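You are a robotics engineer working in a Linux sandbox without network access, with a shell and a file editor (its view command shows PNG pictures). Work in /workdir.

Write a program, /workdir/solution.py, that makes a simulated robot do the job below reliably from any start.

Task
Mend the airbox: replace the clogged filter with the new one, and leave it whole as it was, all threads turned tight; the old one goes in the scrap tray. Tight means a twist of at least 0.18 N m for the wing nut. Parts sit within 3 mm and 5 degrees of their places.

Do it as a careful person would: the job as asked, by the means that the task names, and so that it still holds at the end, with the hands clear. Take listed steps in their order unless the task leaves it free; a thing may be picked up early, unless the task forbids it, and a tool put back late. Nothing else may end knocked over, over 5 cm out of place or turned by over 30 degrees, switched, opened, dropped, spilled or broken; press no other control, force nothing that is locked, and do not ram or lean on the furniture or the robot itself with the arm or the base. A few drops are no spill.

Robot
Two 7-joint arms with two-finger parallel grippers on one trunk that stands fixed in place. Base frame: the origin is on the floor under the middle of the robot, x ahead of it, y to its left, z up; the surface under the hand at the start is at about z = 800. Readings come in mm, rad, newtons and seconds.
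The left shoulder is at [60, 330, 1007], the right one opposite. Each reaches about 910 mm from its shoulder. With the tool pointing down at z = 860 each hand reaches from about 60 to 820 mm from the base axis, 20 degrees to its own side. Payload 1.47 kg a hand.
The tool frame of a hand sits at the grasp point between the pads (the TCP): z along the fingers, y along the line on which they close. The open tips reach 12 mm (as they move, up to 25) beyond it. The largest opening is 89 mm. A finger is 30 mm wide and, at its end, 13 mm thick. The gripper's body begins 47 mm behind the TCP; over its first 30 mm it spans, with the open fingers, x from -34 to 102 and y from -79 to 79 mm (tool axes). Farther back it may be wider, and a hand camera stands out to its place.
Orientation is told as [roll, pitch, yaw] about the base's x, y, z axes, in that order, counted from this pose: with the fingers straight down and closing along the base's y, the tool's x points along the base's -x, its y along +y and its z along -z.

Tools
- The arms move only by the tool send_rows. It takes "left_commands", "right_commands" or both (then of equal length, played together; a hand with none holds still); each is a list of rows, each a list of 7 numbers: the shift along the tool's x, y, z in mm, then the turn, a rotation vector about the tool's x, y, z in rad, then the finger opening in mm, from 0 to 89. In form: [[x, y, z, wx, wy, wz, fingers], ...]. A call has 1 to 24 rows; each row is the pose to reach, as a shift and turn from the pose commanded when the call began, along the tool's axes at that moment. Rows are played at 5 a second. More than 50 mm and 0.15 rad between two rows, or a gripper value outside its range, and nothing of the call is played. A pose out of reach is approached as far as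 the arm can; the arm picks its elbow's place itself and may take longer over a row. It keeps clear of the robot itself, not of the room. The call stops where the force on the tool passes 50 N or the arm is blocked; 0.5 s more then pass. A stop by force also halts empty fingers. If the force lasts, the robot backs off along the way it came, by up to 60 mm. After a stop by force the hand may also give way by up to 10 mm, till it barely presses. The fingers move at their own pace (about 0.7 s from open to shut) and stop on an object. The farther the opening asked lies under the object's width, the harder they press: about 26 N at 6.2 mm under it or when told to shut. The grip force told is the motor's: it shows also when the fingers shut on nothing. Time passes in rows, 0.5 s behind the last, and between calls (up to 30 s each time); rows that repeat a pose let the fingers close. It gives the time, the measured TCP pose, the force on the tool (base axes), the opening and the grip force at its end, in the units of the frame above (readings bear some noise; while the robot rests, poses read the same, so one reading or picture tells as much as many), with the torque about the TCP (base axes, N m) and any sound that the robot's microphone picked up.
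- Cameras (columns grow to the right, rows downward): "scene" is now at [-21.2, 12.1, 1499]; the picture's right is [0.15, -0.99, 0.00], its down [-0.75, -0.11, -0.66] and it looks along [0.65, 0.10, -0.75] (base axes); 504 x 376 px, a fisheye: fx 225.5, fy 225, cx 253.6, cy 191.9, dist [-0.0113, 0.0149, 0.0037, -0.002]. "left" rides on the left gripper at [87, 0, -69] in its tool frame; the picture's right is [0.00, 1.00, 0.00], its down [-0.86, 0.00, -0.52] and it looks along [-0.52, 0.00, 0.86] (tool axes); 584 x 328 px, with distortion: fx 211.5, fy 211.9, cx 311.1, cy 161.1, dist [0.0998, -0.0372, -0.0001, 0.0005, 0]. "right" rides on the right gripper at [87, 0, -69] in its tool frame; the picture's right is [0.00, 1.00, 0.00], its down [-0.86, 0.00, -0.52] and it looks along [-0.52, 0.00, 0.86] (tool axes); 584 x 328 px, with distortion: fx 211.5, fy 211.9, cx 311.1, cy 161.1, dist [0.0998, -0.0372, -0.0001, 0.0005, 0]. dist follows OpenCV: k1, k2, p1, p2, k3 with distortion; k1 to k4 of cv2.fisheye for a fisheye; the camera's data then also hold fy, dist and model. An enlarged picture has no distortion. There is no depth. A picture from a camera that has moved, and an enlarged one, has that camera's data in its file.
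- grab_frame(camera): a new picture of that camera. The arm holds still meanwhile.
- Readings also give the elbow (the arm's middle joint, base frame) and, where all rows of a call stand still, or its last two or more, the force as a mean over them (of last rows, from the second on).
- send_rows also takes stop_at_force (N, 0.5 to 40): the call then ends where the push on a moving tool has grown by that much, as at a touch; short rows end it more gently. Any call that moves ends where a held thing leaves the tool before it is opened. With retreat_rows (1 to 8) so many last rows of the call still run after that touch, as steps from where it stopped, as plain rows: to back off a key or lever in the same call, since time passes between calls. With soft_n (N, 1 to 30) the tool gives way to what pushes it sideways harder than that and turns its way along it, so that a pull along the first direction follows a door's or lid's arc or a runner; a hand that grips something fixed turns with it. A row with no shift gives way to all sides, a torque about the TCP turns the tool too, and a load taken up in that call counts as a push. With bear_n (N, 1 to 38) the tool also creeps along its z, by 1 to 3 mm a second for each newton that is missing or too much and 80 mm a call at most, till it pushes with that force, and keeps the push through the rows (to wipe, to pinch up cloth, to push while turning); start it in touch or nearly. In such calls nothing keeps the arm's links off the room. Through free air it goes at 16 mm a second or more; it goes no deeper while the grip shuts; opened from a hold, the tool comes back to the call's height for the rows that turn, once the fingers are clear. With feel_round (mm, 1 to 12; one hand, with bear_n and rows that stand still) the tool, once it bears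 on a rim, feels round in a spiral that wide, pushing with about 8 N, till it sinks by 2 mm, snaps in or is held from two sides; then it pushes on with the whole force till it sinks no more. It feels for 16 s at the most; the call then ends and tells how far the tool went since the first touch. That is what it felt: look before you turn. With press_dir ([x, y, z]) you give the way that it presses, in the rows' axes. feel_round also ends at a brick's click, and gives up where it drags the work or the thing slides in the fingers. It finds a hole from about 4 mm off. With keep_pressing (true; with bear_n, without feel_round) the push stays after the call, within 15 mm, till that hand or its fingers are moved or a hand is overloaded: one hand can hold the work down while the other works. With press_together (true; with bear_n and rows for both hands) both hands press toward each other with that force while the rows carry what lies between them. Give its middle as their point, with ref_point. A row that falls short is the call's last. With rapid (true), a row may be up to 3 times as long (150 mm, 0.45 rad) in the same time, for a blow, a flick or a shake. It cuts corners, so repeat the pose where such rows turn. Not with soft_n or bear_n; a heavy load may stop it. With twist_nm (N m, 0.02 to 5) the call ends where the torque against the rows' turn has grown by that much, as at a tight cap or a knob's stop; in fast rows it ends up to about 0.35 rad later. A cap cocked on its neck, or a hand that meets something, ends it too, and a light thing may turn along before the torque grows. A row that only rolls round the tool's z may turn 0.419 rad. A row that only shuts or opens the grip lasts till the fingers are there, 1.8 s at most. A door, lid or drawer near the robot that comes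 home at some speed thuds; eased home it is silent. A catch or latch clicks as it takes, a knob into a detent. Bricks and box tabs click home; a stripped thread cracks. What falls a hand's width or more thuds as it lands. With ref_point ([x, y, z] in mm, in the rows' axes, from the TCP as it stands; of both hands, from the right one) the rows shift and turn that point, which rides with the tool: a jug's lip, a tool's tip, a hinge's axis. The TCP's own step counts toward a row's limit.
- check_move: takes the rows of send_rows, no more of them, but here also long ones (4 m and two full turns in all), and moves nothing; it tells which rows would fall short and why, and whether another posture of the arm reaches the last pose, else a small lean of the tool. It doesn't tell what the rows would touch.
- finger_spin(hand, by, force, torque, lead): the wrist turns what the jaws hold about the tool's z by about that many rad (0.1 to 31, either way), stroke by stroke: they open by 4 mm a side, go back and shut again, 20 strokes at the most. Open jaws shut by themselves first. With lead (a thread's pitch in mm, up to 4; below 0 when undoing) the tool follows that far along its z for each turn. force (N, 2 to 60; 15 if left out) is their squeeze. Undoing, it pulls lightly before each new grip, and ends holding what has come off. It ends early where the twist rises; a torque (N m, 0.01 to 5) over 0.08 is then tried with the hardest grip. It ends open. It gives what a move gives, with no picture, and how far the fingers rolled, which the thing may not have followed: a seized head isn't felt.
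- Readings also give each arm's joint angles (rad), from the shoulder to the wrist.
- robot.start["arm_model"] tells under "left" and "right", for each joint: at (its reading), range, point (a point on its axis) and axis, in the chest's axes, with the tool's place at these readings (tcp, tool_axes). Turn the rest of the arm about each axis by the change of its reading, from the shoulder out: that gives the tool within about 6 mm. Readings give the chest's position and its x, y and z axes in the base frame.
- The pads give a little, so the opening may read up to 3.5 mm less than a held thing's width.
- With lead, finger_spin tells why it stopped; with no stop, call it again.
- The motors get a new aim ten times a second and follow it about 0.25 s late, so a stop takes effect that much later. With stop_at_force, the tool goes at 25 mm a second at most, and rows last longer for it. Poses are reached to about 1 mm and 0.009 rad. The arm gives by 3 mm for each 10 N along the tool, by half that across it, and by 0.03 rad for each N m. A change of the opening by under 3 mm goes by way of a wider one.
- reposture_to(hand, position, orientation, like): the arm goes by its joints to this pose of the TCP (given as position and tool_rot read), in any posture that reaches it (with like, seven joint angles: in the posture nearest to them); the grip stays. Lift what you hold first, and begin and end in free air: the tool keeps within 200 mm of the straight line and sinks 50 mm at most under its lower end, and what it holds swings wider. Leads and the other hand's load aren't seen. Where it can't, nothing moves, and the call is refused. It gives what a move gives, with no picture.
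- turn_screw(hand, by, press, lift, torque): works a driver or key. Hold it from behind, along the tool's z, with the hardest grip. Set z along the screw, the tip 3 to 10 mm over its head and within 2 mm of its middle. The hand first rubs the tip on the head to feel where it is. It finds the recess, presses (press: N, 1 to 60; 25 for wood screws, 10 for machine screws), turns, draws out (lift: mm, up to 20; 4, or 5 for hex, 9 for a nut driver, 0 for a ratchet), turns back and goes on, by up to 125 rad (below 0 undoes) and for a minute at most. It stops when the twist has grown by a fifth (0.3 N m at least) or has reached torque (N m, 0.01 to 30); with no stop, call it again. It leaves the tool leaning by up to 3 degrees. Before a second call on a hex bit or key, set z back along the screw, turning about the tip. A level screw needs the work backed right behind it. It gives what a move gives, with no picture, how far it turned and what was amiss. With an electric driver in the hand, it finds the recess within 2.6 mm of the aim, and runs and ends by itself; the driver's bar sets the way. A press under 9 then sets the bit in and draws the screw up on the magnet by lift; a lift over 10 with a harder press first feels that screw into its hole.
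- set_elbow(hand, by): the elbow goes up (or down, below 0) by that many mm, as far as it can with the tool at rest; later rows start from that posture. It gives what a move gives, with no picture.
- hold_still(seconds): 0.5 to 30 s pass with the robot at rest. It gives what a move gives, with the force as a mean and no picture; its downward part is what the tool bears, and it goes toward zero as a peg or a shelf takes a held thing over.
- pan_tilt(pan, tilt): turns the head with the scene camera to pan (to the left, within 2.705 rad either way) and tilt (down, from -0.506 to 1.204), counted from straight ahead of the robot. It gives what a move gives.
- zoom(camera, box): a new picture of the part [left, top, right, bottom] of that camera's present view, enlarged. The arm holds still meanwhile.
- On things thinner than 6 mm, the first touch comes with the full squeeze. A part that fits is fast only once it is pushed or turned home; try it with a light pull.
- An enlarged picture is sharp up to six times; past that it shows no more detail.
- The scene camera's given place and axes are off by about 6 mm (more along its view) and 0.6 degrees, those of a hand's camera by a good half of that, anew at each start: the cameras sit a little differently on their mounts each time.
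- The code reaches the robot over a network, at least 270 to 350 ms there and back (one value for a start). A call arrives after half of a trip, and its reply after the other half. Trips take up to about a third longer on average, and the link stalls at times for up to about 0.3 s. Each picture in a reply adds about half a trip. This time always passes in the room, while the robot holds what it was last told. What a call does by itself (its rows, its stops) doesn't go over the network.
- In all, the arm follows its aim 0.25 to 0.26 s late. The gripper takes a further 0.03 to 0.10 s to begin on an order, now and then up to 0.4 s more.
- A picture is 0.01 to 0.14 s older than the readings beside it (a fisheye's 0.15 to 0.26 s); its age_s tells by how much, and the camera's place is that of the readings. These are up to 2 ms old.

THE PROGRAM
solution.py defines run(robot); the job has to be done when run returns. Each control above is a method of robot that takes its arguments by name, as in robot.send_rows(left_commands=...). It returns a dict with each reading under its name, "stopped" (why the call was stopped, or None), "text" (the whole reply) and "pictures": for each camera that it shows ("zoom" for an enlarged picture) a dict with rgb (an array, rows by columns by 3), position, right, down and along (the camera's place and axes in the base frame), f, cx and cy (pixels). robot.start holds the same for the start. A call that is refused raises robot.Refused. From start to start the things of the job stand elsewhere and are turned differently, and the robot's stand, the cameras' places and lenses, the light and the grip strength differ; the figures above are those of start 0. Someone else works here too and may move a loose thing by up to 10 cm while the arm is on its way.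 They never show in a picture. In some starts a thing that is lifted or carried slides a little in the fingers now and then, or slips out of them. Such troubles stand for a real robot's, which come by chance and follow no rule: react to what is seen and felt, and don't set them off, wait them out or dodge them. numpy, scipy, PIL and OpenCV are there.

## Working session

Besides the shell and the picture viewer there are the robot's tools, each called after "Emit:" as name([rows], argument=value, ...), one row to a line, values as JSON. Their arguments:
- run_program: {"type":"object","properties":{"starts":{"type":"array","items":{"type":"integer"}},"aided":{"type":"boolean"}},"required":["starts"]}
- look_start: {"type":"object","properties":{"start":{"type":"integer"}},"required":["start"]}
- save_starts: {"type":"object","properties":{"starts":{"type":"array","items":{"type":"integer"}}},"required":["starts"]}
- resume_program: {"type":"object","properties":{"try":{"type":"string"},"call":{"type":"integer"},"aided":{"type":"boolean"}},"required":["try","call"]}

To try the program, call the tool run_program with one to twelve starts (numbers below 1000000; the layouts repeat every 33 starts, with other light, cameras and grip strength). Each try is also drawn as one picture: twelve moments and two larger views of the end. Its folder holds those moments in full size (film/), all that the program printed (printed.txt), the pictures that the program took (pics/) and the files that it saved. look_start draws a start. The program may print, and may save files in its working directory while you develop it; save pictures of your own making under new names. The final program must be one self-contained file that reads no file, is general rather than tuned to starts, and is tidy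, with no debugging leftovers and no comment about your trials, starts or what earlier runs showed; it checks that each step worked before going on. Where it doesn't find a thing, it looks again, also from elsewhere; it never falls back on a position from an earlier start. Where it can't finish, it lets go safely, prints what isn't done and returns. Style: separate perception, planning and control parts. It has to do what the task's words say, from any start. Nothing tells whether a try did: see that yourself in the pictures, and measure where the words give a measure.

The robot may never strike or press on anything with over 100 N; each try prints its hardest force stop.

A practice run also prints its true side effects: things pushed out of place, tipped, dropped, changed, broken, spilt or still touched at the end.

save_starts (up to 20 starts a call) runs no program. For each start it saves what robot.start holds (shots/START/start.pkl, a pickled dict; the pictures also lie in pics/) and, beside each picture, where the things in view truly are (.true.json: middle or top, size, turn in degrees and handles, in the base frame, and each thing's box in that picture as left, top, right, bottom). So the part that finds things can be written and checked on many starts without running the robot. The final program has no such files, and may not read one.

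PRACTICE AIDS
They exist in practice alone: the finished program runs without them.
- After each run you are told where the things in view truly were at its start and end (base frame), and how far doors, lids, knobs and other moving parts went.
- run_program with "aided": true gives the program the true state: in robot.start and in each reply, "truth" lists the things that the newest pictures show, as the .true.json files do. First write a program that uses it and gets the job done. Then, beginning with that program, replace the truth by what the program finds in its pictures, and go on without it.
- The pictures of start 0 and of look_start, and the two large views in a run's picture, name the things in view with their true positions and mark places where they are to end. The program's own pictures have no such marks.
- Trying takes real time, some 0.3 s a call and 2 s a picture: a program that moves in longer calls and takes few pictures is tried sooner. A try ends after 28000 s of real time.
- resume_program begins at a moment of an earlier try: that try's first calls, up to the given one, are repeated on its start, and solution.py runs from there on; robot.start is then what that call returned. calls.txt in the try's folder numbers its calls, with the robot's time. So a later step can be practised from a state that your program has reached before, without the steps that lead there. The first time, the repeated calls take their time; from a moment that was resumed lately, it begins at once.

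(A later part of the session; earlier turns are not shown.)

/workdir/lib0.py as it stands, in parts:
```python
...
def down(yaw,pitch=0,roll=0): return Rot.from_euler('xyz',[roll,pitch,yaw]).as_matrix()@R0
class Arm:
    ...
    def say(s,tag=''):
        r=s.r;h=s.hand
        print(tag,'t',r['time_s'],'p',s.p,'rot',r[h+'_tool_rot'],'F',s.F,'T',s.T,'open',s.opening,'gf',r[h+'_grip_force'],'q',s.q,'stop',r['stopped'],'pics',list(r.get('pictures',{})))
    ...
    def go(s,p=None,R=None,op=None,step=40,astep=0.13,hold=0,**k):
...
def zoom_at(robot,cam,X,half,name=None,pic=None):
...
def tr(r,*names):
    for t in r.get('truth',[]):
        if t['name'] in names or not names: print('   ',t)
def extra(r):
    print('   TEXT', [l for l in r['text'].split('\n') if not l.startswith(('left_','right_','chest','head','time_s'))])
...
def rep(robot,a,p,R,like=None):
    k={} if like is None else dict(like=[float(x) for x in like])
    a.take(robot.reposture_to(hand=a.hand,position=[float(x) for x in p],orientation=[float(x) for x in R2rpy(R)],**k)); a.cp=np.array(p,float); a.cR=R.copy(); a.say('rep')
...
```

View /workdir/runs/017_start0/film.png

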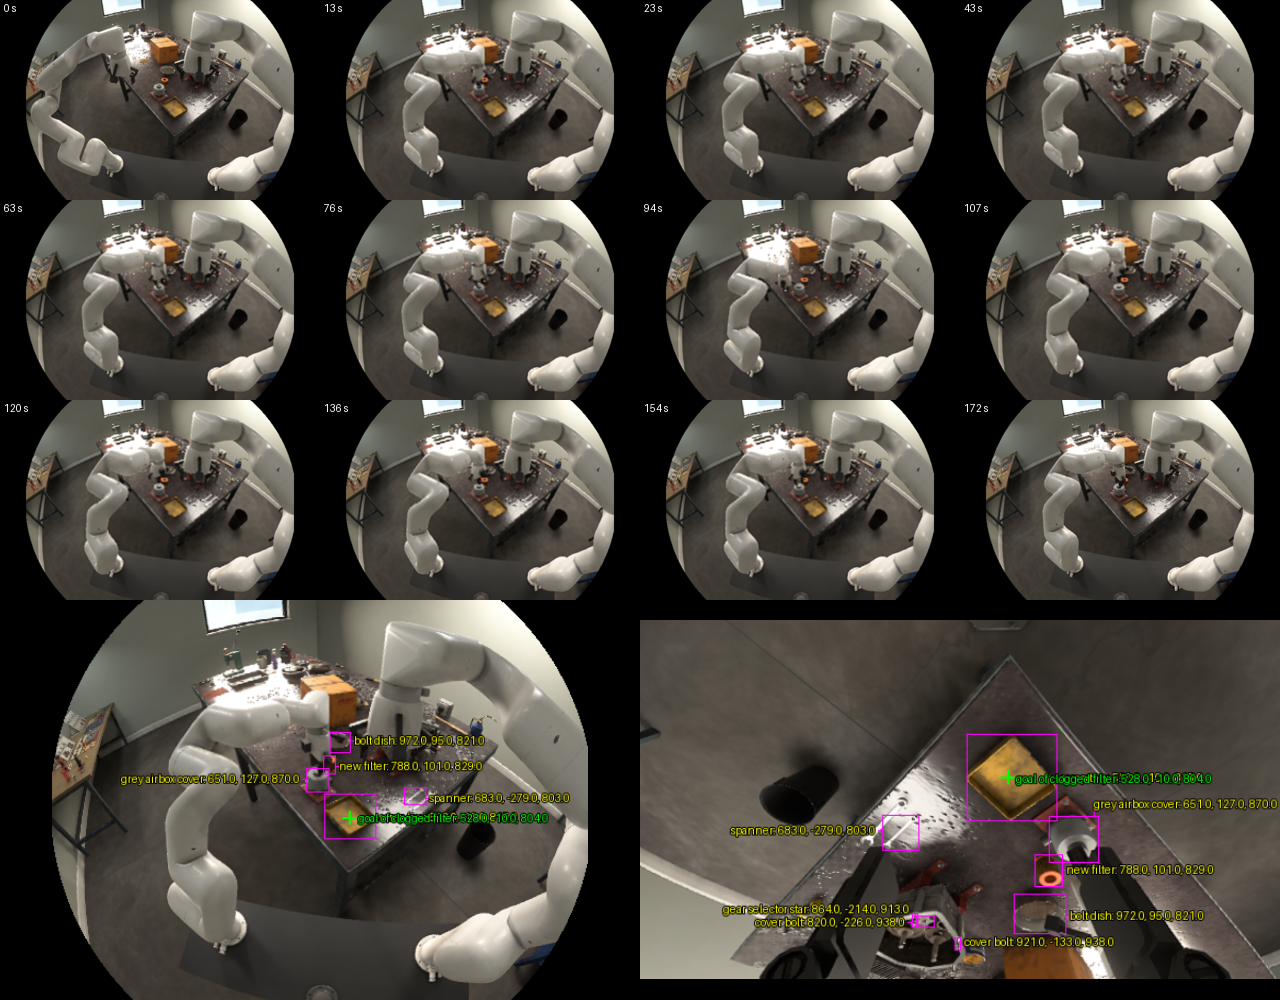

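```bash
cd /workdir && ls -la && cat lib0.py kin.py && cat exp.py && cat pr.sh && cat tab.py
```

```text
total 72
drwxr-xr-x  7 agent agent 4096 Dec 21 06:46 .
drwxr-xr-x 22 root  root  4096 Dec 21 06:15 ..
-rw-r--r--  1 agent agent  674 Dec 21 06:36 an1.py
-rw-r--r--  1 agent agent  797 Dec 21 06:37 an2.py
-rw-r--r--  1 agent agent 1761 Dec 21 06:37 arm_model.pkl
-rw-r--r--  1 agent agent 1209 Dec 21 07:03 exp.py
-rw-r--r--  1 agent agent 1482 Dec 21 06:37 kin.py
-rw-r--r--  1 agent agent 3999 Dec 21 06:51 lib0.py
-rw-r--r--  1 agent agent  745 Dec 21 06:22 mont.py
drwxr-xr-x  2 agent agent 4096 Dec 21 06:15 pics
-rw-r--r--  1 agent agent  202 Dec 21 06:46 pr.sh
drwxr-xr-x 18 agent agent 4096 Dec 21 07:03 runs
drwxr-xr-x 35 agent agent 4096 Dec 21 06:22 shots
-rw-r--r--  1 agent agent 6690 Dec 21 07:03 solution.py
drwxr-xr-x  3 agent agent 4096 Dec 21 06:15 start0
-rw-r--r--  1 agent agent  479 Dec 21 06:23 tab.py
drwxr-xr-x  2 agent agent 4096 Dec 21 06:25 v
import numpy as np, cv2, pickle
from scipy.spatial.transform import Rotation as Rot
R0=np.diag([-1.,1.,-1.])
def rpy2R(r): return Rot.from_euler('xyz',r).as_matrix()@R0
def down(yaw,pitch=0,roll=0): return Rot.from_euler('xyz',[roll,pitch,yaw]).as_matrix()@R0
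class Arm:
    def __init__(s,robot,hand):
        s.robot=robot; s.hand=hand; s.take(robot.start if hand+'_position' in robot.start else robot.hold_still(seconds=0.5)); s.open=s.opening
        s.cp=s.p.copy(); s.cR=s.R.copy()
    def take(s,r):
        h=s.hand; s.r=r
        s.p=np.array(r[h+'_position'],float); s.R=rpy2R(r[h+'_tool_rot']); s.opening=r[h+'_opening']
        s.F=np.array(r[h+'_wrist_force']); s.T=np.array(r[h+'_torque']); s.q=np.array(r[h+'_joint angles'])
        return r
    def sync(s): s.cp=s.p.copy(); s.cR=s.R.copy()
    def say(s,tag=''):
        r=s.r;h=s.hand
        print(tag,'t',r['time_s'],'p',s.p,'rot',r[h+'_tool_rot'],'F',s.F,'T',s.T,'open',s.opening,'gf',r[h+'_grip_force'],'q',s.q,'stop',r['stopped'],'pics',list(r.get('pictures',{})))
    def rows(s,rows,**k):
        r=s.robot.send_rows(**{s.hand+'_commands':[list(map(float,x)) for x in rows]},**k)
        s.take(r); s.open=rows[-1][6]
        if r['stopped'] or k.get('bear_n') or k.get('soft_n'): s.sync()
        else:
            s.cp=s.cp+s.cR@np.array(rows[-1][:3]); s.cR=s.cR@Rot.from_rotvec(rows[-1][3:6]).as_matrix()
        return r
    def go(s,p=None,R=None,op=None,step=40,astep=0.13,hold=0,**k):
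        p=s.cp.copy() if p is None else np.array(p,float); R=s.cR.copy() if R is None else R
        op=s.open if op is None else op
        while True:
            d=s.cR.T@(p-s.cp); w=Rot.from_matrix(s.cR.T@R).as_rotvec()
            n=max(1,int(np.ceil(np.linalg.norm(d)/step)),int(np.ceil(np.linalg.norm(w)/astep)))
            m=min(n,24-hold)
            rows=[[*(d*i/n),*(w*i/n),op] for i in range(1,m+1)]
            if m==n: rows+= [rows[-1]]*hold
            r=s.rows(rows,**k)
            if m==n or r['stopped']: return r
def proj(pic,X):
    X=np.atleast_2d(np.array(X,float))-pic['position']
    c=np.stack([X@pic['right'],X@pic['down'],X@pic['along']],1)
    x=c[:,0]/c[:,2]; y=c[:,1]/c[:,2]
    m=pic.get('model')
    if m=='radial':
        k1,k2,p1,p2,k3=pic['dist']; r2=x*x+y*y; g=1+k1*r2+k2*r2*r2+k3*r2**3
        x,y=x*g+2*p1*x*y+p2*(r2+2*x*x),y*g+p1*(r2+2*y*y)+2*p2*x*y
    elif m=='fisheye':
        r=np.hypot(c[:,0],c[:,1])+1e-9; t=np.arctan2(r,c[:,2]); k=pic['dist']
        td=t*(1+k[0]*t**2+k[1]*t**4+k[2]*t**6+k[3]*t**8); x=c[:,0]/r*td; y=c[:,1]/r*td
    return np.stack([pic['f']*x+pic['cx'],pic.get('fy',pic['f'])*y+pic['cy']],1)
def save(pic,name):
    cv2.imwrite(name+'.png',pic['rgb'][:,:,::-1]); pickle.dump(pic,open(name+'.pkl','wb'))
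def zoom_at(robot,cam,X,half,name=None,pic=None):
    pic=pic or robot.grab_frame(camera=cam)['pictures'][cam]
    u=proj(pic,X)[0]; H,W=pic['rgb'].shape[:2]
    hw=half*W/H
    u=np.clip(u,[hw,half],[W-hw,H-half])
    z=robot.zoom(camera=cam,box=[int(u[0]-hw),int(u[1]-half),int(u[0]+hw),int(u[1]+half)])
    z=z['pictures']['zoom']
    if name: save(z,name); save(pic,name+'_full')
    return z
def truth(r,name):
    for t in r.get('truth',[]):
        if t['name']==name and 'centre' in t: return t
def tr(r,*names):
    for t in r.get('truth',[]):
        if t['name'] in names or not names: print('   ',t)
def extra(r):
    print('   TEXT', [l for l in r['text'].split('\n') if not l.startswith(('left_','right_','chest','head','time_s'))])
np.set_printoptions(precision=3,suppress=True,linewidth=200)
def R2rpy(R): return Rot.from_matrix(R@R0).as_euler('xyz')
def rep(robot,a,p,R,like=None):
    k={} if like is None else dict(like=[float(x) for x in like])
    a.take(robot.reposture_to(hand=a.hand,position=[float(x) for x in p],orientation=[float(x) for x in R2rpy(R)],**k)); a.cp=np.array(p,float); a.cR=R.copy(); a.say('rep')
def lean(az,t,spin=np.pi): return (Rot.from_euler('z',az)*Rot.from_euler('y',-t)*Rot.from_euler('z',spin)).as_matrix()@R0
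import numpy as np
from scipy.spatial.transform import Rotation as Rot
def _rot(a,t):
    K=np.array([[0,-a[2],a[1]],[a[2],0,-a[0]],[-a[1],a[0],0]])
    return np.eye(3)+np.sin(t)*K+(1-np.cos(t))*K@K
class Kin:
    def __init__(s,m,chest):
        s.at=np.array(m['at']); s.lim=np.array(m['range']); s.pt=np.array(m['point'])+chest
        s.ax=np.array(m['axis']); s.ax/=np.linalg.norm(s.ax,axis=1)[:,None]
        s.tcp=np.array(m['tcp'])+chest; s.R=np.array(m['tool_axes']).T
    def fk(s,q):
        R=np.eye(3); t=np.zeros(3); P=[];A=[]
        for i in range(7):
            P.append(R@s.pt[i]+t); A.append(R@s.ax[i])
            Ri=_rot(s.ax[i],q[i]-s.at[i]); t=t+R@(s.pt[i]-Ri@s.pt[i]); R=R@Ri
        return R@s.tcp+t,R@s.R,np.array(P),np.array(A)
    def ik(s,p,R,q0,pref=None,it=80):
        q=np.array(q0,float); pref=q.copy() if pref is None else pref
        for k in range(it):
            x,Rx,P,A=s.fk(q)
            e=np.r_[(p-x)/300,Rot.from_matrix(R@Rx.T).as_rotvec()]
            J=np.r_[np.cross(A,x-P).T/300,A.T]
            Ji=J.T@np.linalg.inv(J@J.T+1e-4*np.eye(6))
            n=np.zeros(7); n[[2,4]]=pref[[2,4]]-q[[2,4]]
            dq=Ji@e+(np.eye(7)-Ji@J)@n*(0.5 if k<it-10 else 0)
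            dq*=min(1,0.3/np.abs(dq).max())
            q=q+dq; q[:6]=np.clip(q[:6],s.lim[:6,0],s.lim[:6,1])
            if np.abs(dq).max()<1e-4: break
        x,Rx,P,A=s.fk(q)
        return q,np.linalg.norm(p-x)+300*np.linalg.norm(Rot.from_matrix(R@Rx.T).as_rotvec())
def run(robot):
    a=Arm(robot,'left'); a.open=0
    c=np.array([650.5,127.3,0]); R=down(np.radians(225))
    rep(robot,a,c+[0,0,965],R,a.q)
    for d in ((0,0),(1.5,0),(0,2.5),(-3.5,0),(0,-1.5),(0,0)):
        rep(robot,a,c+[*d,958],R,a.q); tr(a.r,'wing nut')
        a.go(c+[*d,930],stop_at_force=3,step=2); a.say('touch %s'%(d,)); tr(a.r,'wing nut')
        if d!=(0,0) or a.r['time_s']<125: a.go([a.cp[0],a.cp[1],958])
    for i in range(16):
        rows=[[0,0,0,0,0,0,0]]*2+[[0,0,0.5*k/8,0,0,np.pi*k/8,0] for k in range(1,9)]
        if i<2: r=a.rows(rows+rows[-1:],bear_n=4)
        else: r=a.rows(rows+rows[-1:]*2,twist_nm=0.15)
        a.say('turned'); tr(r,'wing nut')
        if r['stopped']: break
        if i<2:
            r=a.rows([[0,0,-3,0,0,0,0]]*3); a.say('pull'); tr(r,'wing nut'); a.rows([[0,0,3,0,0,0,0]])
        a.rows([[0,0,0,0,0,0,46]]+[[0,0,0,0,0,-np.pi*k/8,46] for k in range(1,9)]); a.say('back')
        if i==1: a.go(c+[0,0,940.5],R)
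    for k in range(6):
        a.rows([[0,0,0,0,0,0.05,0]]*5); a.say('more'); tr(a.r,'wing nut'); extra(a.r)
        if abs(a.T[2])>0.35: break
    zoom_at(robot,'left',c+[0,0,917],45,'n1')
    a.go(op=46); a.say('open');  tr(a.r,'wing nut')
cat runs/$1*/printed.txt | sed 's/stop None pics \[\]//; s/.size.: \[[^]]*\],//; s/ q \[[^]]*\]//; s/.name.: //' | grep -v 'TEXT ..left joints' | grep -v -E 'spanner|cover bolt|bolt dish|gear selector'
import json,glob,pickle
for s in range(33):
    th={}
    for c in ['scene','left','right']:
        for t in json.load(open(f'shots/{s}/pics/000_{c}.true.json'))['things']:
            if 'centre' in t: th.setdefault(t['name'],t)
    d=pickle.load(open(f'shots/{s}/start.pkl','rb'))
    print(s,d['left_position'],d['right_position'],d['head pan, tilt'], d['chest position'])
    for n,t in th.items(): print('    ',n,t['centre'],t.get('size'),t.get('yaw'),t.get('foot_top_z'))
```

```bash
cd /workdir && ls runs && ls runs/016_start0 && cat runs/016_start0/calls.txt | head -80 && cat shots/0/pics/000_scene.true.json
```

```text
002_start1
004_start0
005_start0
006_start0
007_start0
008_start0
009_start0
009_start7
010_start0
011_start0
012_start0
013_start0
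014_start0
015_start0
016_start0
017_start0
calls.txt
film
film.png
n0.pkl
n0.png
n0_full.pkl
n0_full.png
n1.pkl
n1.png
n1_full.pkl
n1_full.png
n2.pkl
n2.png
n2_full.pkl
n2_full.png
n3.pkl
n3.png
n3_full.pkl
n3_full.png
n4.pkl
n4.png
n4_full.pkl
n4_full.png
pics
printed.txt
solution.py
1 2.5 s reposture_to
2 3.9 s send_rows
3 4.2 s grab_frame
4 4.6 s zoom
5 6.3 s send_rows
6 6.6 s grab_frame
7 7.1 s zoom
8 8.6 s send_rows
9 10.0 s send_rows
10 11.4 s send_rows
11 12.8 s send_rows
12 14.2 s send_rows
13 15.6 s send_rows
14 17.0 s send_rows
15 18.4 s send_rows
16 20.5 s send_rows
17 23.7 s send_rows
18 28.7 s send_rows
19 33.8 s send_rows
20 39.0 s send_rows
21 43.9 s send_rows
22 49.1 s send_rows
23 54.5 s send_rows
24 60.1 s send_rows
25 65.1 s send_rows
26 68.7 s send_rows
27 71.7 s send_rows
28 75.2 s send_rows
29 78.4 s send_rows
30 81.8 s send_rows
31 84.8 s send_rows
32 88.2 s send_rows
33 89.3 s send_rows
34 89.6 s grab_frame
35 90.0 s zoom
36 92.4 s send_rows
37 94.2 s send_rows
38 96.5 s send_rows
39 97.8 s send_rows
40 99.2 s send_rows
41 99.5 s grab_frame
42 99.9 s zoom
43 101.1 s reposture_to
44 102.6 s send_rows
45 104.0 s send_rows
46 105.7 s send_rows
47 107.9 s send_rows
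48 108.9 s reposture_to
49 109.2 s grab_frame
50 109.6 s zoom
51 111.0 s send_rows
{"time_s": 0.0, "things": [{"name": "new filter", "centre": [788.0, 101.0, 829.0], "size": [56.0, 56.0, 58.0], "yaw": -101.0, "tilt": 0, "foot_top_z": [800.0, 858.0], "box": [255, 146, 266, 163]}, {"name": "grey airbox cover", "centre": [651.0, 127.0, 870.0], "size": [84.0, 84.0, 77.0], "yaw": -135.0, "tilt": 0, "foot_top_z": [831.0, 908.0], "box": [239, 158, 260, 180]}, {"name": "wing nut", "centre": [651.0, 127.0, 917.0], "size": [37.0, 15.0, 18.0], "yaw": -135.0, "tilt": 0, "foot_top_z": [908.0, 926.0]}, {"name": "scrap tray", "top": [528.0, -10.0, 804.0], "size": [138.0, 118.0], "yaw": -137.0}, {"name": "scrap tray", "centre": [528.0, -10.0, 815.0], "size": [150.0, 130.0, 30.0], "yaw": -137.0, "tilt": 0, "foot_top_z": [800.0, 830.0], "box": [256, 182, 304, 224]}]}
```

View /workdir/start0/pics/000_scene.png

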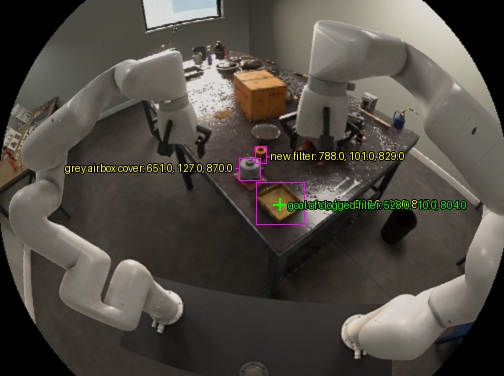

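```bash
cd /workdir && sed -n '/^def run/,$p' runs/016_start0/solution.py; bash pr.sh 016 | cut -c1-220 | head -120
```

```text
def run(robot):
    a=Arm(robot,'left')
    K=Kin(robot.start['arm_model']['left'],np.array(robot.start['chest position']))
    c=np.array([650.5,127.3,0])
    p=c+[0,0,980]; R=down(np.radians(45))
    q,e=K.ik(p,R,[0.3,0.5,0,1.5,0,1.0,-2]); rep(robot,a,p,R,q)
    a.go(c+[0,0,935],op=46,hold=1); a.say('down')
    zoom_at(robot,'left',c+[0,0,917],45,'n0')
    a.go(op=0,hold=1); a.say('grip');  zoom_at(robot,'left',c+[0,0,917],45,'n1')
    for k in range(8):
        a.rows([[0,0,0,0,0,-np.pi/32,0]]*3); a.say('loosen'); tr(a.r,'wing nut')
    a.rows([[0,0,0,0,0,-np.pi/8*k,0] for k in range(1,7)]); a.say('loosen'); tr(a.r,'wing nut')
    a.rows([[0,0,-0.5,0,0,0,46]]+[[0,0,-0.5,0,0,np.pi*k/8,46] for k in range(1,9)]); a.say('back')
    for i in range(14):
        rows=[[0,0,0,0,0,0,0]]+[[0,0,-0.5*k/8,0,0,-np.pi*k/8,0] for k in range(1,9)]
        back=[[0,0,-0.5,0,0,-np.pi,46]]+[[0,0,-0.5,0,0,-np.pi+np.pi*k/8,46] for k in range(1,9)]
        if i<8:
            a.rows(rows+back); a.say('stroke'); tr(a.r,'wing nut'); continue
        r=a.rows(rows+[[0,0,-4.5,0,0,-np.pi,0]]*3); a.say('turned'); F=a.F[2]; tr(r,'wing nut')
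        if F>-2.5: break
        rows=[[0,0,4,0,0,0,0],[0,0,4,0,0,0,46]]+[[0,0,4,0,0,np.pi*k/8,46] for k in range(1,9)]
        r=a.rows(rows); a.say('back')
    a.go(c+[0,0,965]); a.say('up'); tr(a.r,'wing nut')
    zoom_at(robot,'left',a.p-[0,0,18],45,'n2')
    spot=np.array([680,245.,0])
    a.go(spot+[0,0,965],down(np.radians(180))); a.go(spot+[0,0,840]); tr(a.r,'wing nut')
    a.go(spot+[0,0,815],stop_at_force=3,step=3); a.say('touch'); tr(a.r,'wing nut')
    z=a.p[2]
    a.go(op=40,hold=1); a.go(a.cp+[0,0,50]); tr(a.r,'wing nut')
    zoom_at(robot,'left',spot+[0,0,810],30,'n3')
    rep(robot,a,spot+[0,0,870],down(np.radians(180)),a.q)
    a.go(spot+[0,0,826.5],hold=1); a.go(op=0); a.say('regrip'); a.go(spot+[0,0,965]); tr(a.r,'wing nut')
    a.go(c+[0,0,965],down(np.radians(225))); rep(robot,a,c+[0,0,965],down(np.radians(225)),a.q); tr(a.r,'wing nut')
    zoom_at(robot,'left',a.p-[0,0,18],45,'n4')
    a.go(hold=1)
rep t 2.5 p [651.2 126.4 978.6] rot [0.0, 0.0, 0.785] F [ 0.1 -0.4  0.1] T [0.03 0.02 0.01] open 88.9 gf 0.1 
down t 3.9 p [650.  124.1 935.6] rot [-0.002, 0.0, 0.785] F [ 0.  -0.8 -0.3] T [ 0.01  0.04 -0.06] open 45.8 gf 0.1 
grip t 6.3 p [649.  125.4 936.5] rot [0.001, 0.0, 0.785] F [-2.5  1.3  1. ] T [ 0.08  0.08 -0.03] open 14.7 gf 26.0 
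loosen t 8.6 p [649.1 125.3 936.5] rot [0.0, 0.0, 0.882] F [ 0.5  0.  -0.7] T [-0.02 -0.05 -0.03] open 14.7 gf 26.1 
    {'wing nut', 'centre': [651.0, 127.0, 917.0],  'yaw': -130.0, 'tilt': 0, 'foot_top_z': [908.0, 926.0]}
loosen t 10.0 p [649.3 125.2 936.5] rot [0.003, -0.001, 0.98] F [ 0.7 -0.1 -0.2] T [ 0.    0.03 -0.02] open 14.7 gf 26.3 
    {'wing nut', 'centre': [651.0, 127.0, 917.0],  'yaw': -124.0, 'tilt': 0, 'foot_top_z': [908.0, 926.0]}
loosen t 11.4 p [649.4 125.1 936.5] rot [0.002, 0.0, 1.079] F [ 1.5 -1.8 -0.3] T [ 0.03 -0.01 -0.04] open 14.7 gf 25.6 
    {'wing nut', 'centre': [651.0, 127.0, 917.0],  'yaw': -119.0, 'tilt': 0, 'foot_top_z': [908.0, 926.0]}
loosen t 12.8 p [649.1 125.7 936.1] rot [-0.001, 0.006, 1.177] F [ 2.1 -4.2  0.5] T [-0.05 -0.03 -0.07] open 14.7 gf 26.0 
    {'wing nut', 'centre': [651.0, 127.0, 917.0],  'yaw': -113.0, 'tilt': 0, 'foot_top_z': [908.0, 926.0]}
loosen t 14.2 p [649.3 125.6 936.1] rot [-0.003, 0.005, 1.273] F [ 0.2 -3.1  0.7] T [-0.09 -0.02 -0.03] open 14.7 gf 26.4 
    {'wing nut', 'centre': [651.0, 127.0, 917.0],  'yaw': -107.0, 'tilt': 0, 'foot_top_z': [908.0, 926.0]}
loosen t 15.6 p [649.4 125.6 936.1] rot [0.0, 0.003, 1.372] F [ 2.3 -4.3  0.6] T [-0.06  0.01 -0.03] open 14.7 gf 25.8 
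    {'wing nut', 'centre': [651.0, 127.0, 917.0],  'yaw': -102.0, 'tilt': 0, 'foot_top_z': [908.0, 926.0]}
loosen t 17.0 p [649.6 125.5 936.1] rot [0.0, 0.001, 1.468] F [-1.3 -3.8  1.1] T [-0.08 -0.03  0.  ] open 14.7 gf 25.7 
    {'wing nut', 'centre': [651.0, 127.0, 917.0],  'yaw': -97.0, 'tilt': 0, 'foot_top_z': [908.0, 926.0]}
loosen t 18.4 p [651.  125.3 936.7] rot [-0.003, 0.001, 1.567] F [ 2.  -3.4  0.8] T [-0.12 -0.02 -0.07] open 14.7 gf 25.9 
    {'wing nut', 'centre': [651.0, 127.0, 917.0],  'yaw': -91.0, 'tilt': 0, 'foot_top_z': [908.0, 926.0]}
loosen t 20.5 p [651.3 128.5 936.3] rot [0.007, 0.006, -2.353] F [ 4.2 -1.3  1.8] T [-0.06 -0.03  0.  ] open 14.7 gf 26.0 
    {'wing nut', 'centre': [651.0, 127.0, 917.0],  'yaw': 43.0, 'tilt': 0, 'foot_top_z': [908.0, 926.0]}
back t 23.7 p [650.4 126.5 935.1] rot [0.003, 0.002, 0.779] F [0.3 0.2 0.9] T [ 0.01 -0.01 -0.03] open 46.0 gf 0.1 
stroke t 28.7 p [650.8 127.5 937. ] rot [0.0, -0.001, 0.781] F [-0.5 -0.7  0.3] T [ 0.01 -0.04  0.02] open 46.0 gf 0.1 
    {'wing nut', 'centre': [651.0, 127.0, 918.0],  'yaw': -147.0, 'tilt': 0, 'foot_top_z': [909.0, 927.0]}
stroke t 33.8 p [649.  127.4 935. ] rot [-0.004, -0.002, 0.784] F [ 0.3 -0.6  0.7] T [-0.02  0.02 -0.02] open 46.0 gf 0.0 
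    {'wing nut', 'centre': [651.0, 127.0, 918.0],  'yaw': 21.0, 'tilt': 0, 'foot_top_z': [909.0, 927.0]}
stroke t 39.0 p [650.7 128.7 936.2] rot [0.002, 0.0, 0.787] F [ 0.1  1.  -1.1] T [ 0.   -0.03 -0.02] open 45.7 gf 0.0 
    {'wing nut', 'centre': [651.0, 127.0, 919.0],  'yaw': -162.0, 'tilt': 0, 'foot_top_z': [910.0, 928.0]}
stroke t 43.9 p [650.2 126.8 938. ] rot [0.002, -0.001, 0.783] F [-1.1 -0.5  0. ] T [-0.02  0.01 -0.03] open 45.7 gf 0.0 
    {'wing nut', 'centre': [651.0, 127.0, 919.0],  'yaw': 15.0, 'tilt': 0, 'foot_top_z': [910.0, 928.0]}
stroke t 49.1 p [650.6 127.8 937.8] rot [-0.001, 0.002, 0.787] F [ 0.2  0.4 -0.8] T [-0.04 -0.02 -0.01] open 45.7 gf 0.0 
    {'wing nut', 'centre': [651.0, 127.0, 920.0],  'yaw': -158.0, 'tilt': 0, 'foot_top_z': [911.0, 929.0]}
stroke t 54.5 p [650.8 128.  938.6] rot [0.0, -0.001, 0.782] F [-0.1 -0.3  0.3] T [-0.01  0.01 -0.02] open 45.7 gf 0.1 
    {'wing nut', 'centre': [651.0, 127.0, 920.0],  'yaw': 26.0, 'tilt': 0, 'foot_top_z': [911.0, 929.0]}
stroke t 60.1 p [651.1 127.7 939.1] rot [-0.005, 0.0, 0.784] F [ 0.5 -0.1 -0.3] T [-0.04  0.    0.02] open 45.7 gf 0.1 
    {'wing nut', 'centre': [651.0, 127.0, 921.0],  'yaw': -153.0, 'tilt': 0, 'foot_top_z': [912.0, 930.0]}
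stroke t 65.1 p [650.6 127.4 940.6] rot [-0.005, 0.0, 0.784] F [0.4 1.2 0.1] T [ 0.04  0.08 -0.01] open 45.7 gf 0.2 
    {'wing nut', 'centre': [651.0, 127.0, 921.0],  'yaw': 16.0, 'tilt': 0, 'foot_top_z': [912.0, 930.0]}
turned t 68.7 p [650.4 126.9 940.4] rot [-0.003, -0.005, -2.362] F [-1.5 -2.6 -7.9] T [-0.08 -0.05  0.03] open 15.0 gf 25.7 
    {'wing nut', 'centre': [651.0, 127.0, 922.0],  'yaw': -154.0, 'tilt': 0, 'foot_top_z': [913.0, 931.0]}
back t 71.7 p [651.4 127.9 941.4] rot [0.003, -0.003, 0.783] F [ 0.  -0.3 -0.4] T [ 0.01 -0.03 -0.01] open 45.5 gf 0.0 
turned t 75.2 p [650.2 127.6 940.4] rot [-0.001, -0.001, -2.359] F [ 1.5  0.4 -6.7] T [-0.02 -0.09  0.01] open 14.7 gf 25.7 
    {'wing nut', 'centre': [651.0, 127.0, 922.0],  'yaw': 26.0, 'tilt': 0, 'foot_top_z': [913.0, 931.0]}
back t 78.4 p [649.2 128.2 939.7] rot [0.001, -0.001, 0.781] F [-0.2  0.3  0.7] T [-0.01 -0.02  0.02] open 45.3 gf 0.0 
turned t 81.8 p [651.2 128.2 942. ] rot [0.001, -0.001, -2.353] F [ 2.7 -1.5 -5.4] T [-0.02 -0.08 -0.01] open 14.9 gf 25.5 
    {'wing nut', 'centre': [651.0, 127.0, 923.0],  'yaw': -154.0, 'tilt': 0, 'foot_top_z': [914.0, 932.0]}
back t 84.8 p [649.1 127.7 940.1] rot [0.002, -0.001, 0.778] F [ 0.  -0.1 -0.7] T [ 0.03 -0.01 -0.04] open 45.6 gf 0.1 
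turned t 88.2 p [651.  127.7 945.2] rot [0.003, -0.001, -2.359] F [0.2 0.6 0.3] T [ 0.01 -0.01  0.  ] open 14.7 gf 26.0 
    {'wing nut', 'centre': [651.0, 127.0, 928.0],  'yaw': 26.0, 'tilt': 0, 'foot_top_z': [919.0, 937.0]}
up t 89.3 p [651.7 128.1 964.8] rot [0.003, -0.001, -2.359] F [0.8 1.2 0.5] T [-0.02  0.   -0.02] open 14.7 gf 26.2 
    {'wing nut', 'centre': [652.0, 128.0, 946.0],  'yaw': 26.0, 'tilt': 0, 'foot_top_z': [937.0, 955.0]}
    {'wing nut', 'centre': [681.0, 245.0, 823.0],  'yaw': -19.0, 'tilt': 0, 'foot_top_z': [814.0, 832.0]}
touch t 96.5 p [680.3 245.9 827.9] rot [-0.002, 0.002, -3.139] F [0.1 1.3 1. ] T [ 0.01 -0.01  0.  ] open 14.7 gf 25.7 stop stopped in row 7 (left hand): the force on the tool changed by as much as was asked; the command
    {'wing nut', 'centre': [679.0, 245.0, 809.0],  'yaw': -19.0, 'tilt': 0, 'foot_top_z': [800.0, 818.0]}
    {'wing nut', 'centre': [679.0, 245.0, 809.0],  'yaw': -19.0, 'tilt': 0, 'foot_top_z': [800.0, 818.0]}
rep t 101.1 p [679.5 245.5 868.8] rot [-0.002, 0.0, -3.139] F [0.1 0.8 0.4] T [-0.01  0.06  0.01] open 39.4 gf 0.0 
regrip t 104.0 p [679.  245.1 826.3] rot [-0.002, 0.0, -3.139] F [-0.2  0.3  0. ] T [-0.02 -0.01  0.01] open 14.9 gf 26.3 
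    {'wing nut', 'centre': [678.0, 242.0, 943.0],  'yaw': -17.0, 'tilt': 1, 'foot_top_z': [933.0, 952.0]}
rep t 108.9 p [652.1 127.6 965.7] rot [0.001, 0.0, -2.356] F [ 0.1  0.3 -0.2] T [ 0.02  0.02 -0.02] open 14.9 gf 26.1 
    {'wing nut', 'centre': [650.0, 128.0, 946.0],  'yaw': 27.0, 'tilt': 1, 'foot_top_z': [937.0, 956.0]}
```

```bash
cd /workdir && cat > exp.py <<'EOF'
def run(robot):
    a=Arm(robot,'left'); a.open=0
    c=np.array([650.5,127.3,0]); R=down(np.radians(225))
    a.say('begin'); tr(a.r,'wing nut')
    for d in ((0,0),(1.5,0),(0,2.5),(-3.5,0),(0,-1.5),(0,0)):
        rep(robot,a,c+[*d,956],R,a.q); tr(a.r,'wing nut')
        a.go(c+[*d,930],stop_at_force=3,step=2); a.say('touch %s'%(d,)); tr(a.r,'wing nut')
        if d!=(0,0) or a.r['time_s']<105: a.go([a.cp[0],a.cp[1],958])
    for i in range(16):
        rows=[[0,0,0,0,0,0,0]]*2+[[0,0,0.5*k/8,0,0,np.pi*k/8,0] for k in range(1,9)]
        if i<2: r=a.rows(rows+rows[-1:],bear_n=4)
        else: r=a.rows(rows+rows[-1:]*2,twist_nm=0.15)
        a.say('turned'); tr(r,'wing nut')
        if r['stopped']: break
        if i<2:
            r=a.rows([[0,0,-3,0,0,0,0]]*3); a.say('pull'); tr(r,'wing nut'); a.rows([[0,0,3,0,0,0,0]])
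        a.rows([[0,0,0,0,0,0,46]]+[[0,0,0,0,0,-np.pi*k/8,46] for k in range(1,9)]); a.say('back')
        if i==1: a.go(c+[0,0,940.5],R)
    extra(a.r)
    for k in range(8):
        a.rows([[0,0,0,0,0,0.05,0]]*5); a.say('more'); tr(a.r,'wing nut'); extra(a.r)
        if abs(a.T[2])>0.35: break
    zoom_at(robot,'left',c+[0,0,917],45,'n1')
    a.go(op=46); a.say('open');  tr(a.r,'wing nut')
EOF
cat lib0.py kin.py exp.py > solution.py
```

```text
(no output)
```

Emit:
resume_program(try="016_start0", call=33, aided=true)

```text
start 0: the program ran to its end; ended at 221 s after 58 calls; force stops 0; side effects: none; picture: runs/018_start0/film.png
truly, at the start (base frame, mm): new filter middle [788.0, 101.0, 829.0], turned -101.0 degrees; grey airbox cover middle [651.0, 127.0, 870.0], turned -135.0 degrees; wing nut middle [651.0, 127.0, 917.0], turned -135.0 degrees; scrap tray top [528.0, -10.0, 804.0], turned -137.0 degrees; scrap tray middle [528.0, -10.0, 815.0], turned -137.0 degrees
truly, at the end (base frame, mm): new filter middle [788.0, 101.0, 829.0], turned -101.0 degrees; grey airbox cover middle [651.0, 127.0, 869.0], turned -135.0 degrees; wing nut middle [651.0, 127.0, 917.0], turned -19.0 degrees; scrap tray top [528.0, -10.0, 804.0], turned -137.0 degrees; scrap tray middle [528.0, -10.0, 815.0], turned -137.0 degrees; bolt dish middle [972.0, 95.0, 821.0], turned -135.0 degrees; cover bolt middle [921.0, -133.0, 938.0], turned -135.0 degrees; cover bolt middle [820.0, -226.0, 938.0], turned -135.0 degrees; gear selector star middle [864.0, -214.0, 913.0], turned to 0.0 degrees (shut 0.0, open 216.0); spanner middle [683.0, -279.0, 803.0], turned -43.0 degrees
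truly, parts that move: gear selector star turns from 0 (shut) to 216 (open) degrees: 0 at the start, 0 to 0 on the way, 0 at the end
aw': -6.0, 'tilt': 0, 'foot_top_z': [908.0, 926.0]}
   TEXT ["left joints allow a turn about the tool's z of: [3.142, -3.316]"]
more t 210.9 p [649.4 128.  933.9] rot [0.0, -0.002, 2.661] F [-0.5  0.   1. ] T [0.08 0.03 0.15] open 15.1 gf 25.4 q [ 0.304  0.559  0.038  1.372 -0.023  1.215 -0.138] stop None pics []
    {'name': 'wing nut', 'centre': [651.0, 127.0, 917.0], 'size': [37.0, 15.0, 18.0], 'yaw': -9.0, 'tilt': 0, 'foot_top_z': [908.0, 926.0]}
   TEXT ["left joints allow a turn about the tool's z of: [3.142, -3.491]"]
more t 212.7 p [649.5 127.9 933.9] rot [-0.003, -0.01, 2.614] F [-2.5  2.5  1.3] T [ 0.11 -0.08  0.18] open 15.1 gf 25.9 q [ 0.3    0.565  0.045  1.36  -0.031  1.227 -0.18 ] stop None pics []
    {'name': 'wing nut', 'centre': [651.0, 127.0, 917.0], 'size': [37.0, 15.0, 18.0], 'yaw': -11.0, 'tilt': 0, 'foot_top_z': [908.0, 926.0]}
   TEXT ["left joints allow a turn about the tool's z of: [3.142, -3.491]"]
more t 214.6 p [649.5 127.9 933.9] rot [-0.003, -0.006, 2.565] F [-1.8  3.2  0.8] T [ 0.21 -0.08  0.18] open 15.1 gf 26.2 q [ 0.295  0.564  0.052  1.361 -0.035  1.223 -0.223] stop None pics []
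    {'name': 'wing nut', 'centre': [651.0, 127.0, 917.0], 'size': [37.0, 15.0, 18.0], 'yaw': -14.0, 'tilt': 0, 'foot_top_z': [908.0, 926.0]}
   TEXT ["left joints allow a turn about the tool's z of: [2.967, -3.491]"]
more t 216.4 p [649.6 127.9 933.9] rot [-0.007, -0.007, 2.516] F [ 0.8  0.4 -0.9] T [ 0.12 -0.05  0.12] open 15.1 gf 26.0 q [ 0.288  0.562  0.061  1.367 -0.042  1.22  -0.271] stop None pics []
    {'name': 'wing nut', 'centre': [651.0, 127.0, 917.0], 'size': [37.0, 15.0, 18.0], 'yaw': -17.0, 'tilt': 0, 'foot_top_z': [908.0, 926.0]}
   TEXT ["left joints allow a turn about the tool's z of: [2.967, -3.665]"]
more t 218.2 p [649.7 128.  933.9] rot [-0.001, -0.006, 2.465] F [-1.3 -0.3  0.8] T [ 0.06 -0.14  0.18] open 15.3 gf 25.9 q [ 0.281  0.564  0.072  1.363 -0.044  1.223 -0.321] stop None pics []
    {'name': 'wing nut', 'centre': [651.0, 127.0, 917.0], 'size': [37.0, 15.0, 18.0], 'yaw': -19.0, 'tilt': 0, 'foot_top_z': [908.0, 926.0]}
   TEXT ["left joints allow a turn about the tool's z of: [2.967, -3.665]"]
open t 220.8 p [649.7 128.1 933.8] rot [0.0, -0.008, 2.455] F [ 0.  -0.2  1. ] T [ 0.01 -0.02  0.01] open 46.0 gf 0.1 q [ 0.279  0.564  0.073  1.363 -0.044  1.223 -0.33 ] stop None pics []
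    {'name': 'wing nut', 'centre': [651.0, 127.0, 917.0], 'size': [37.0, 15.0, 18.0], 'yaw': -19.0, 'tilt': 0, 'foot_top_z': [908.0, 926.0]}
```

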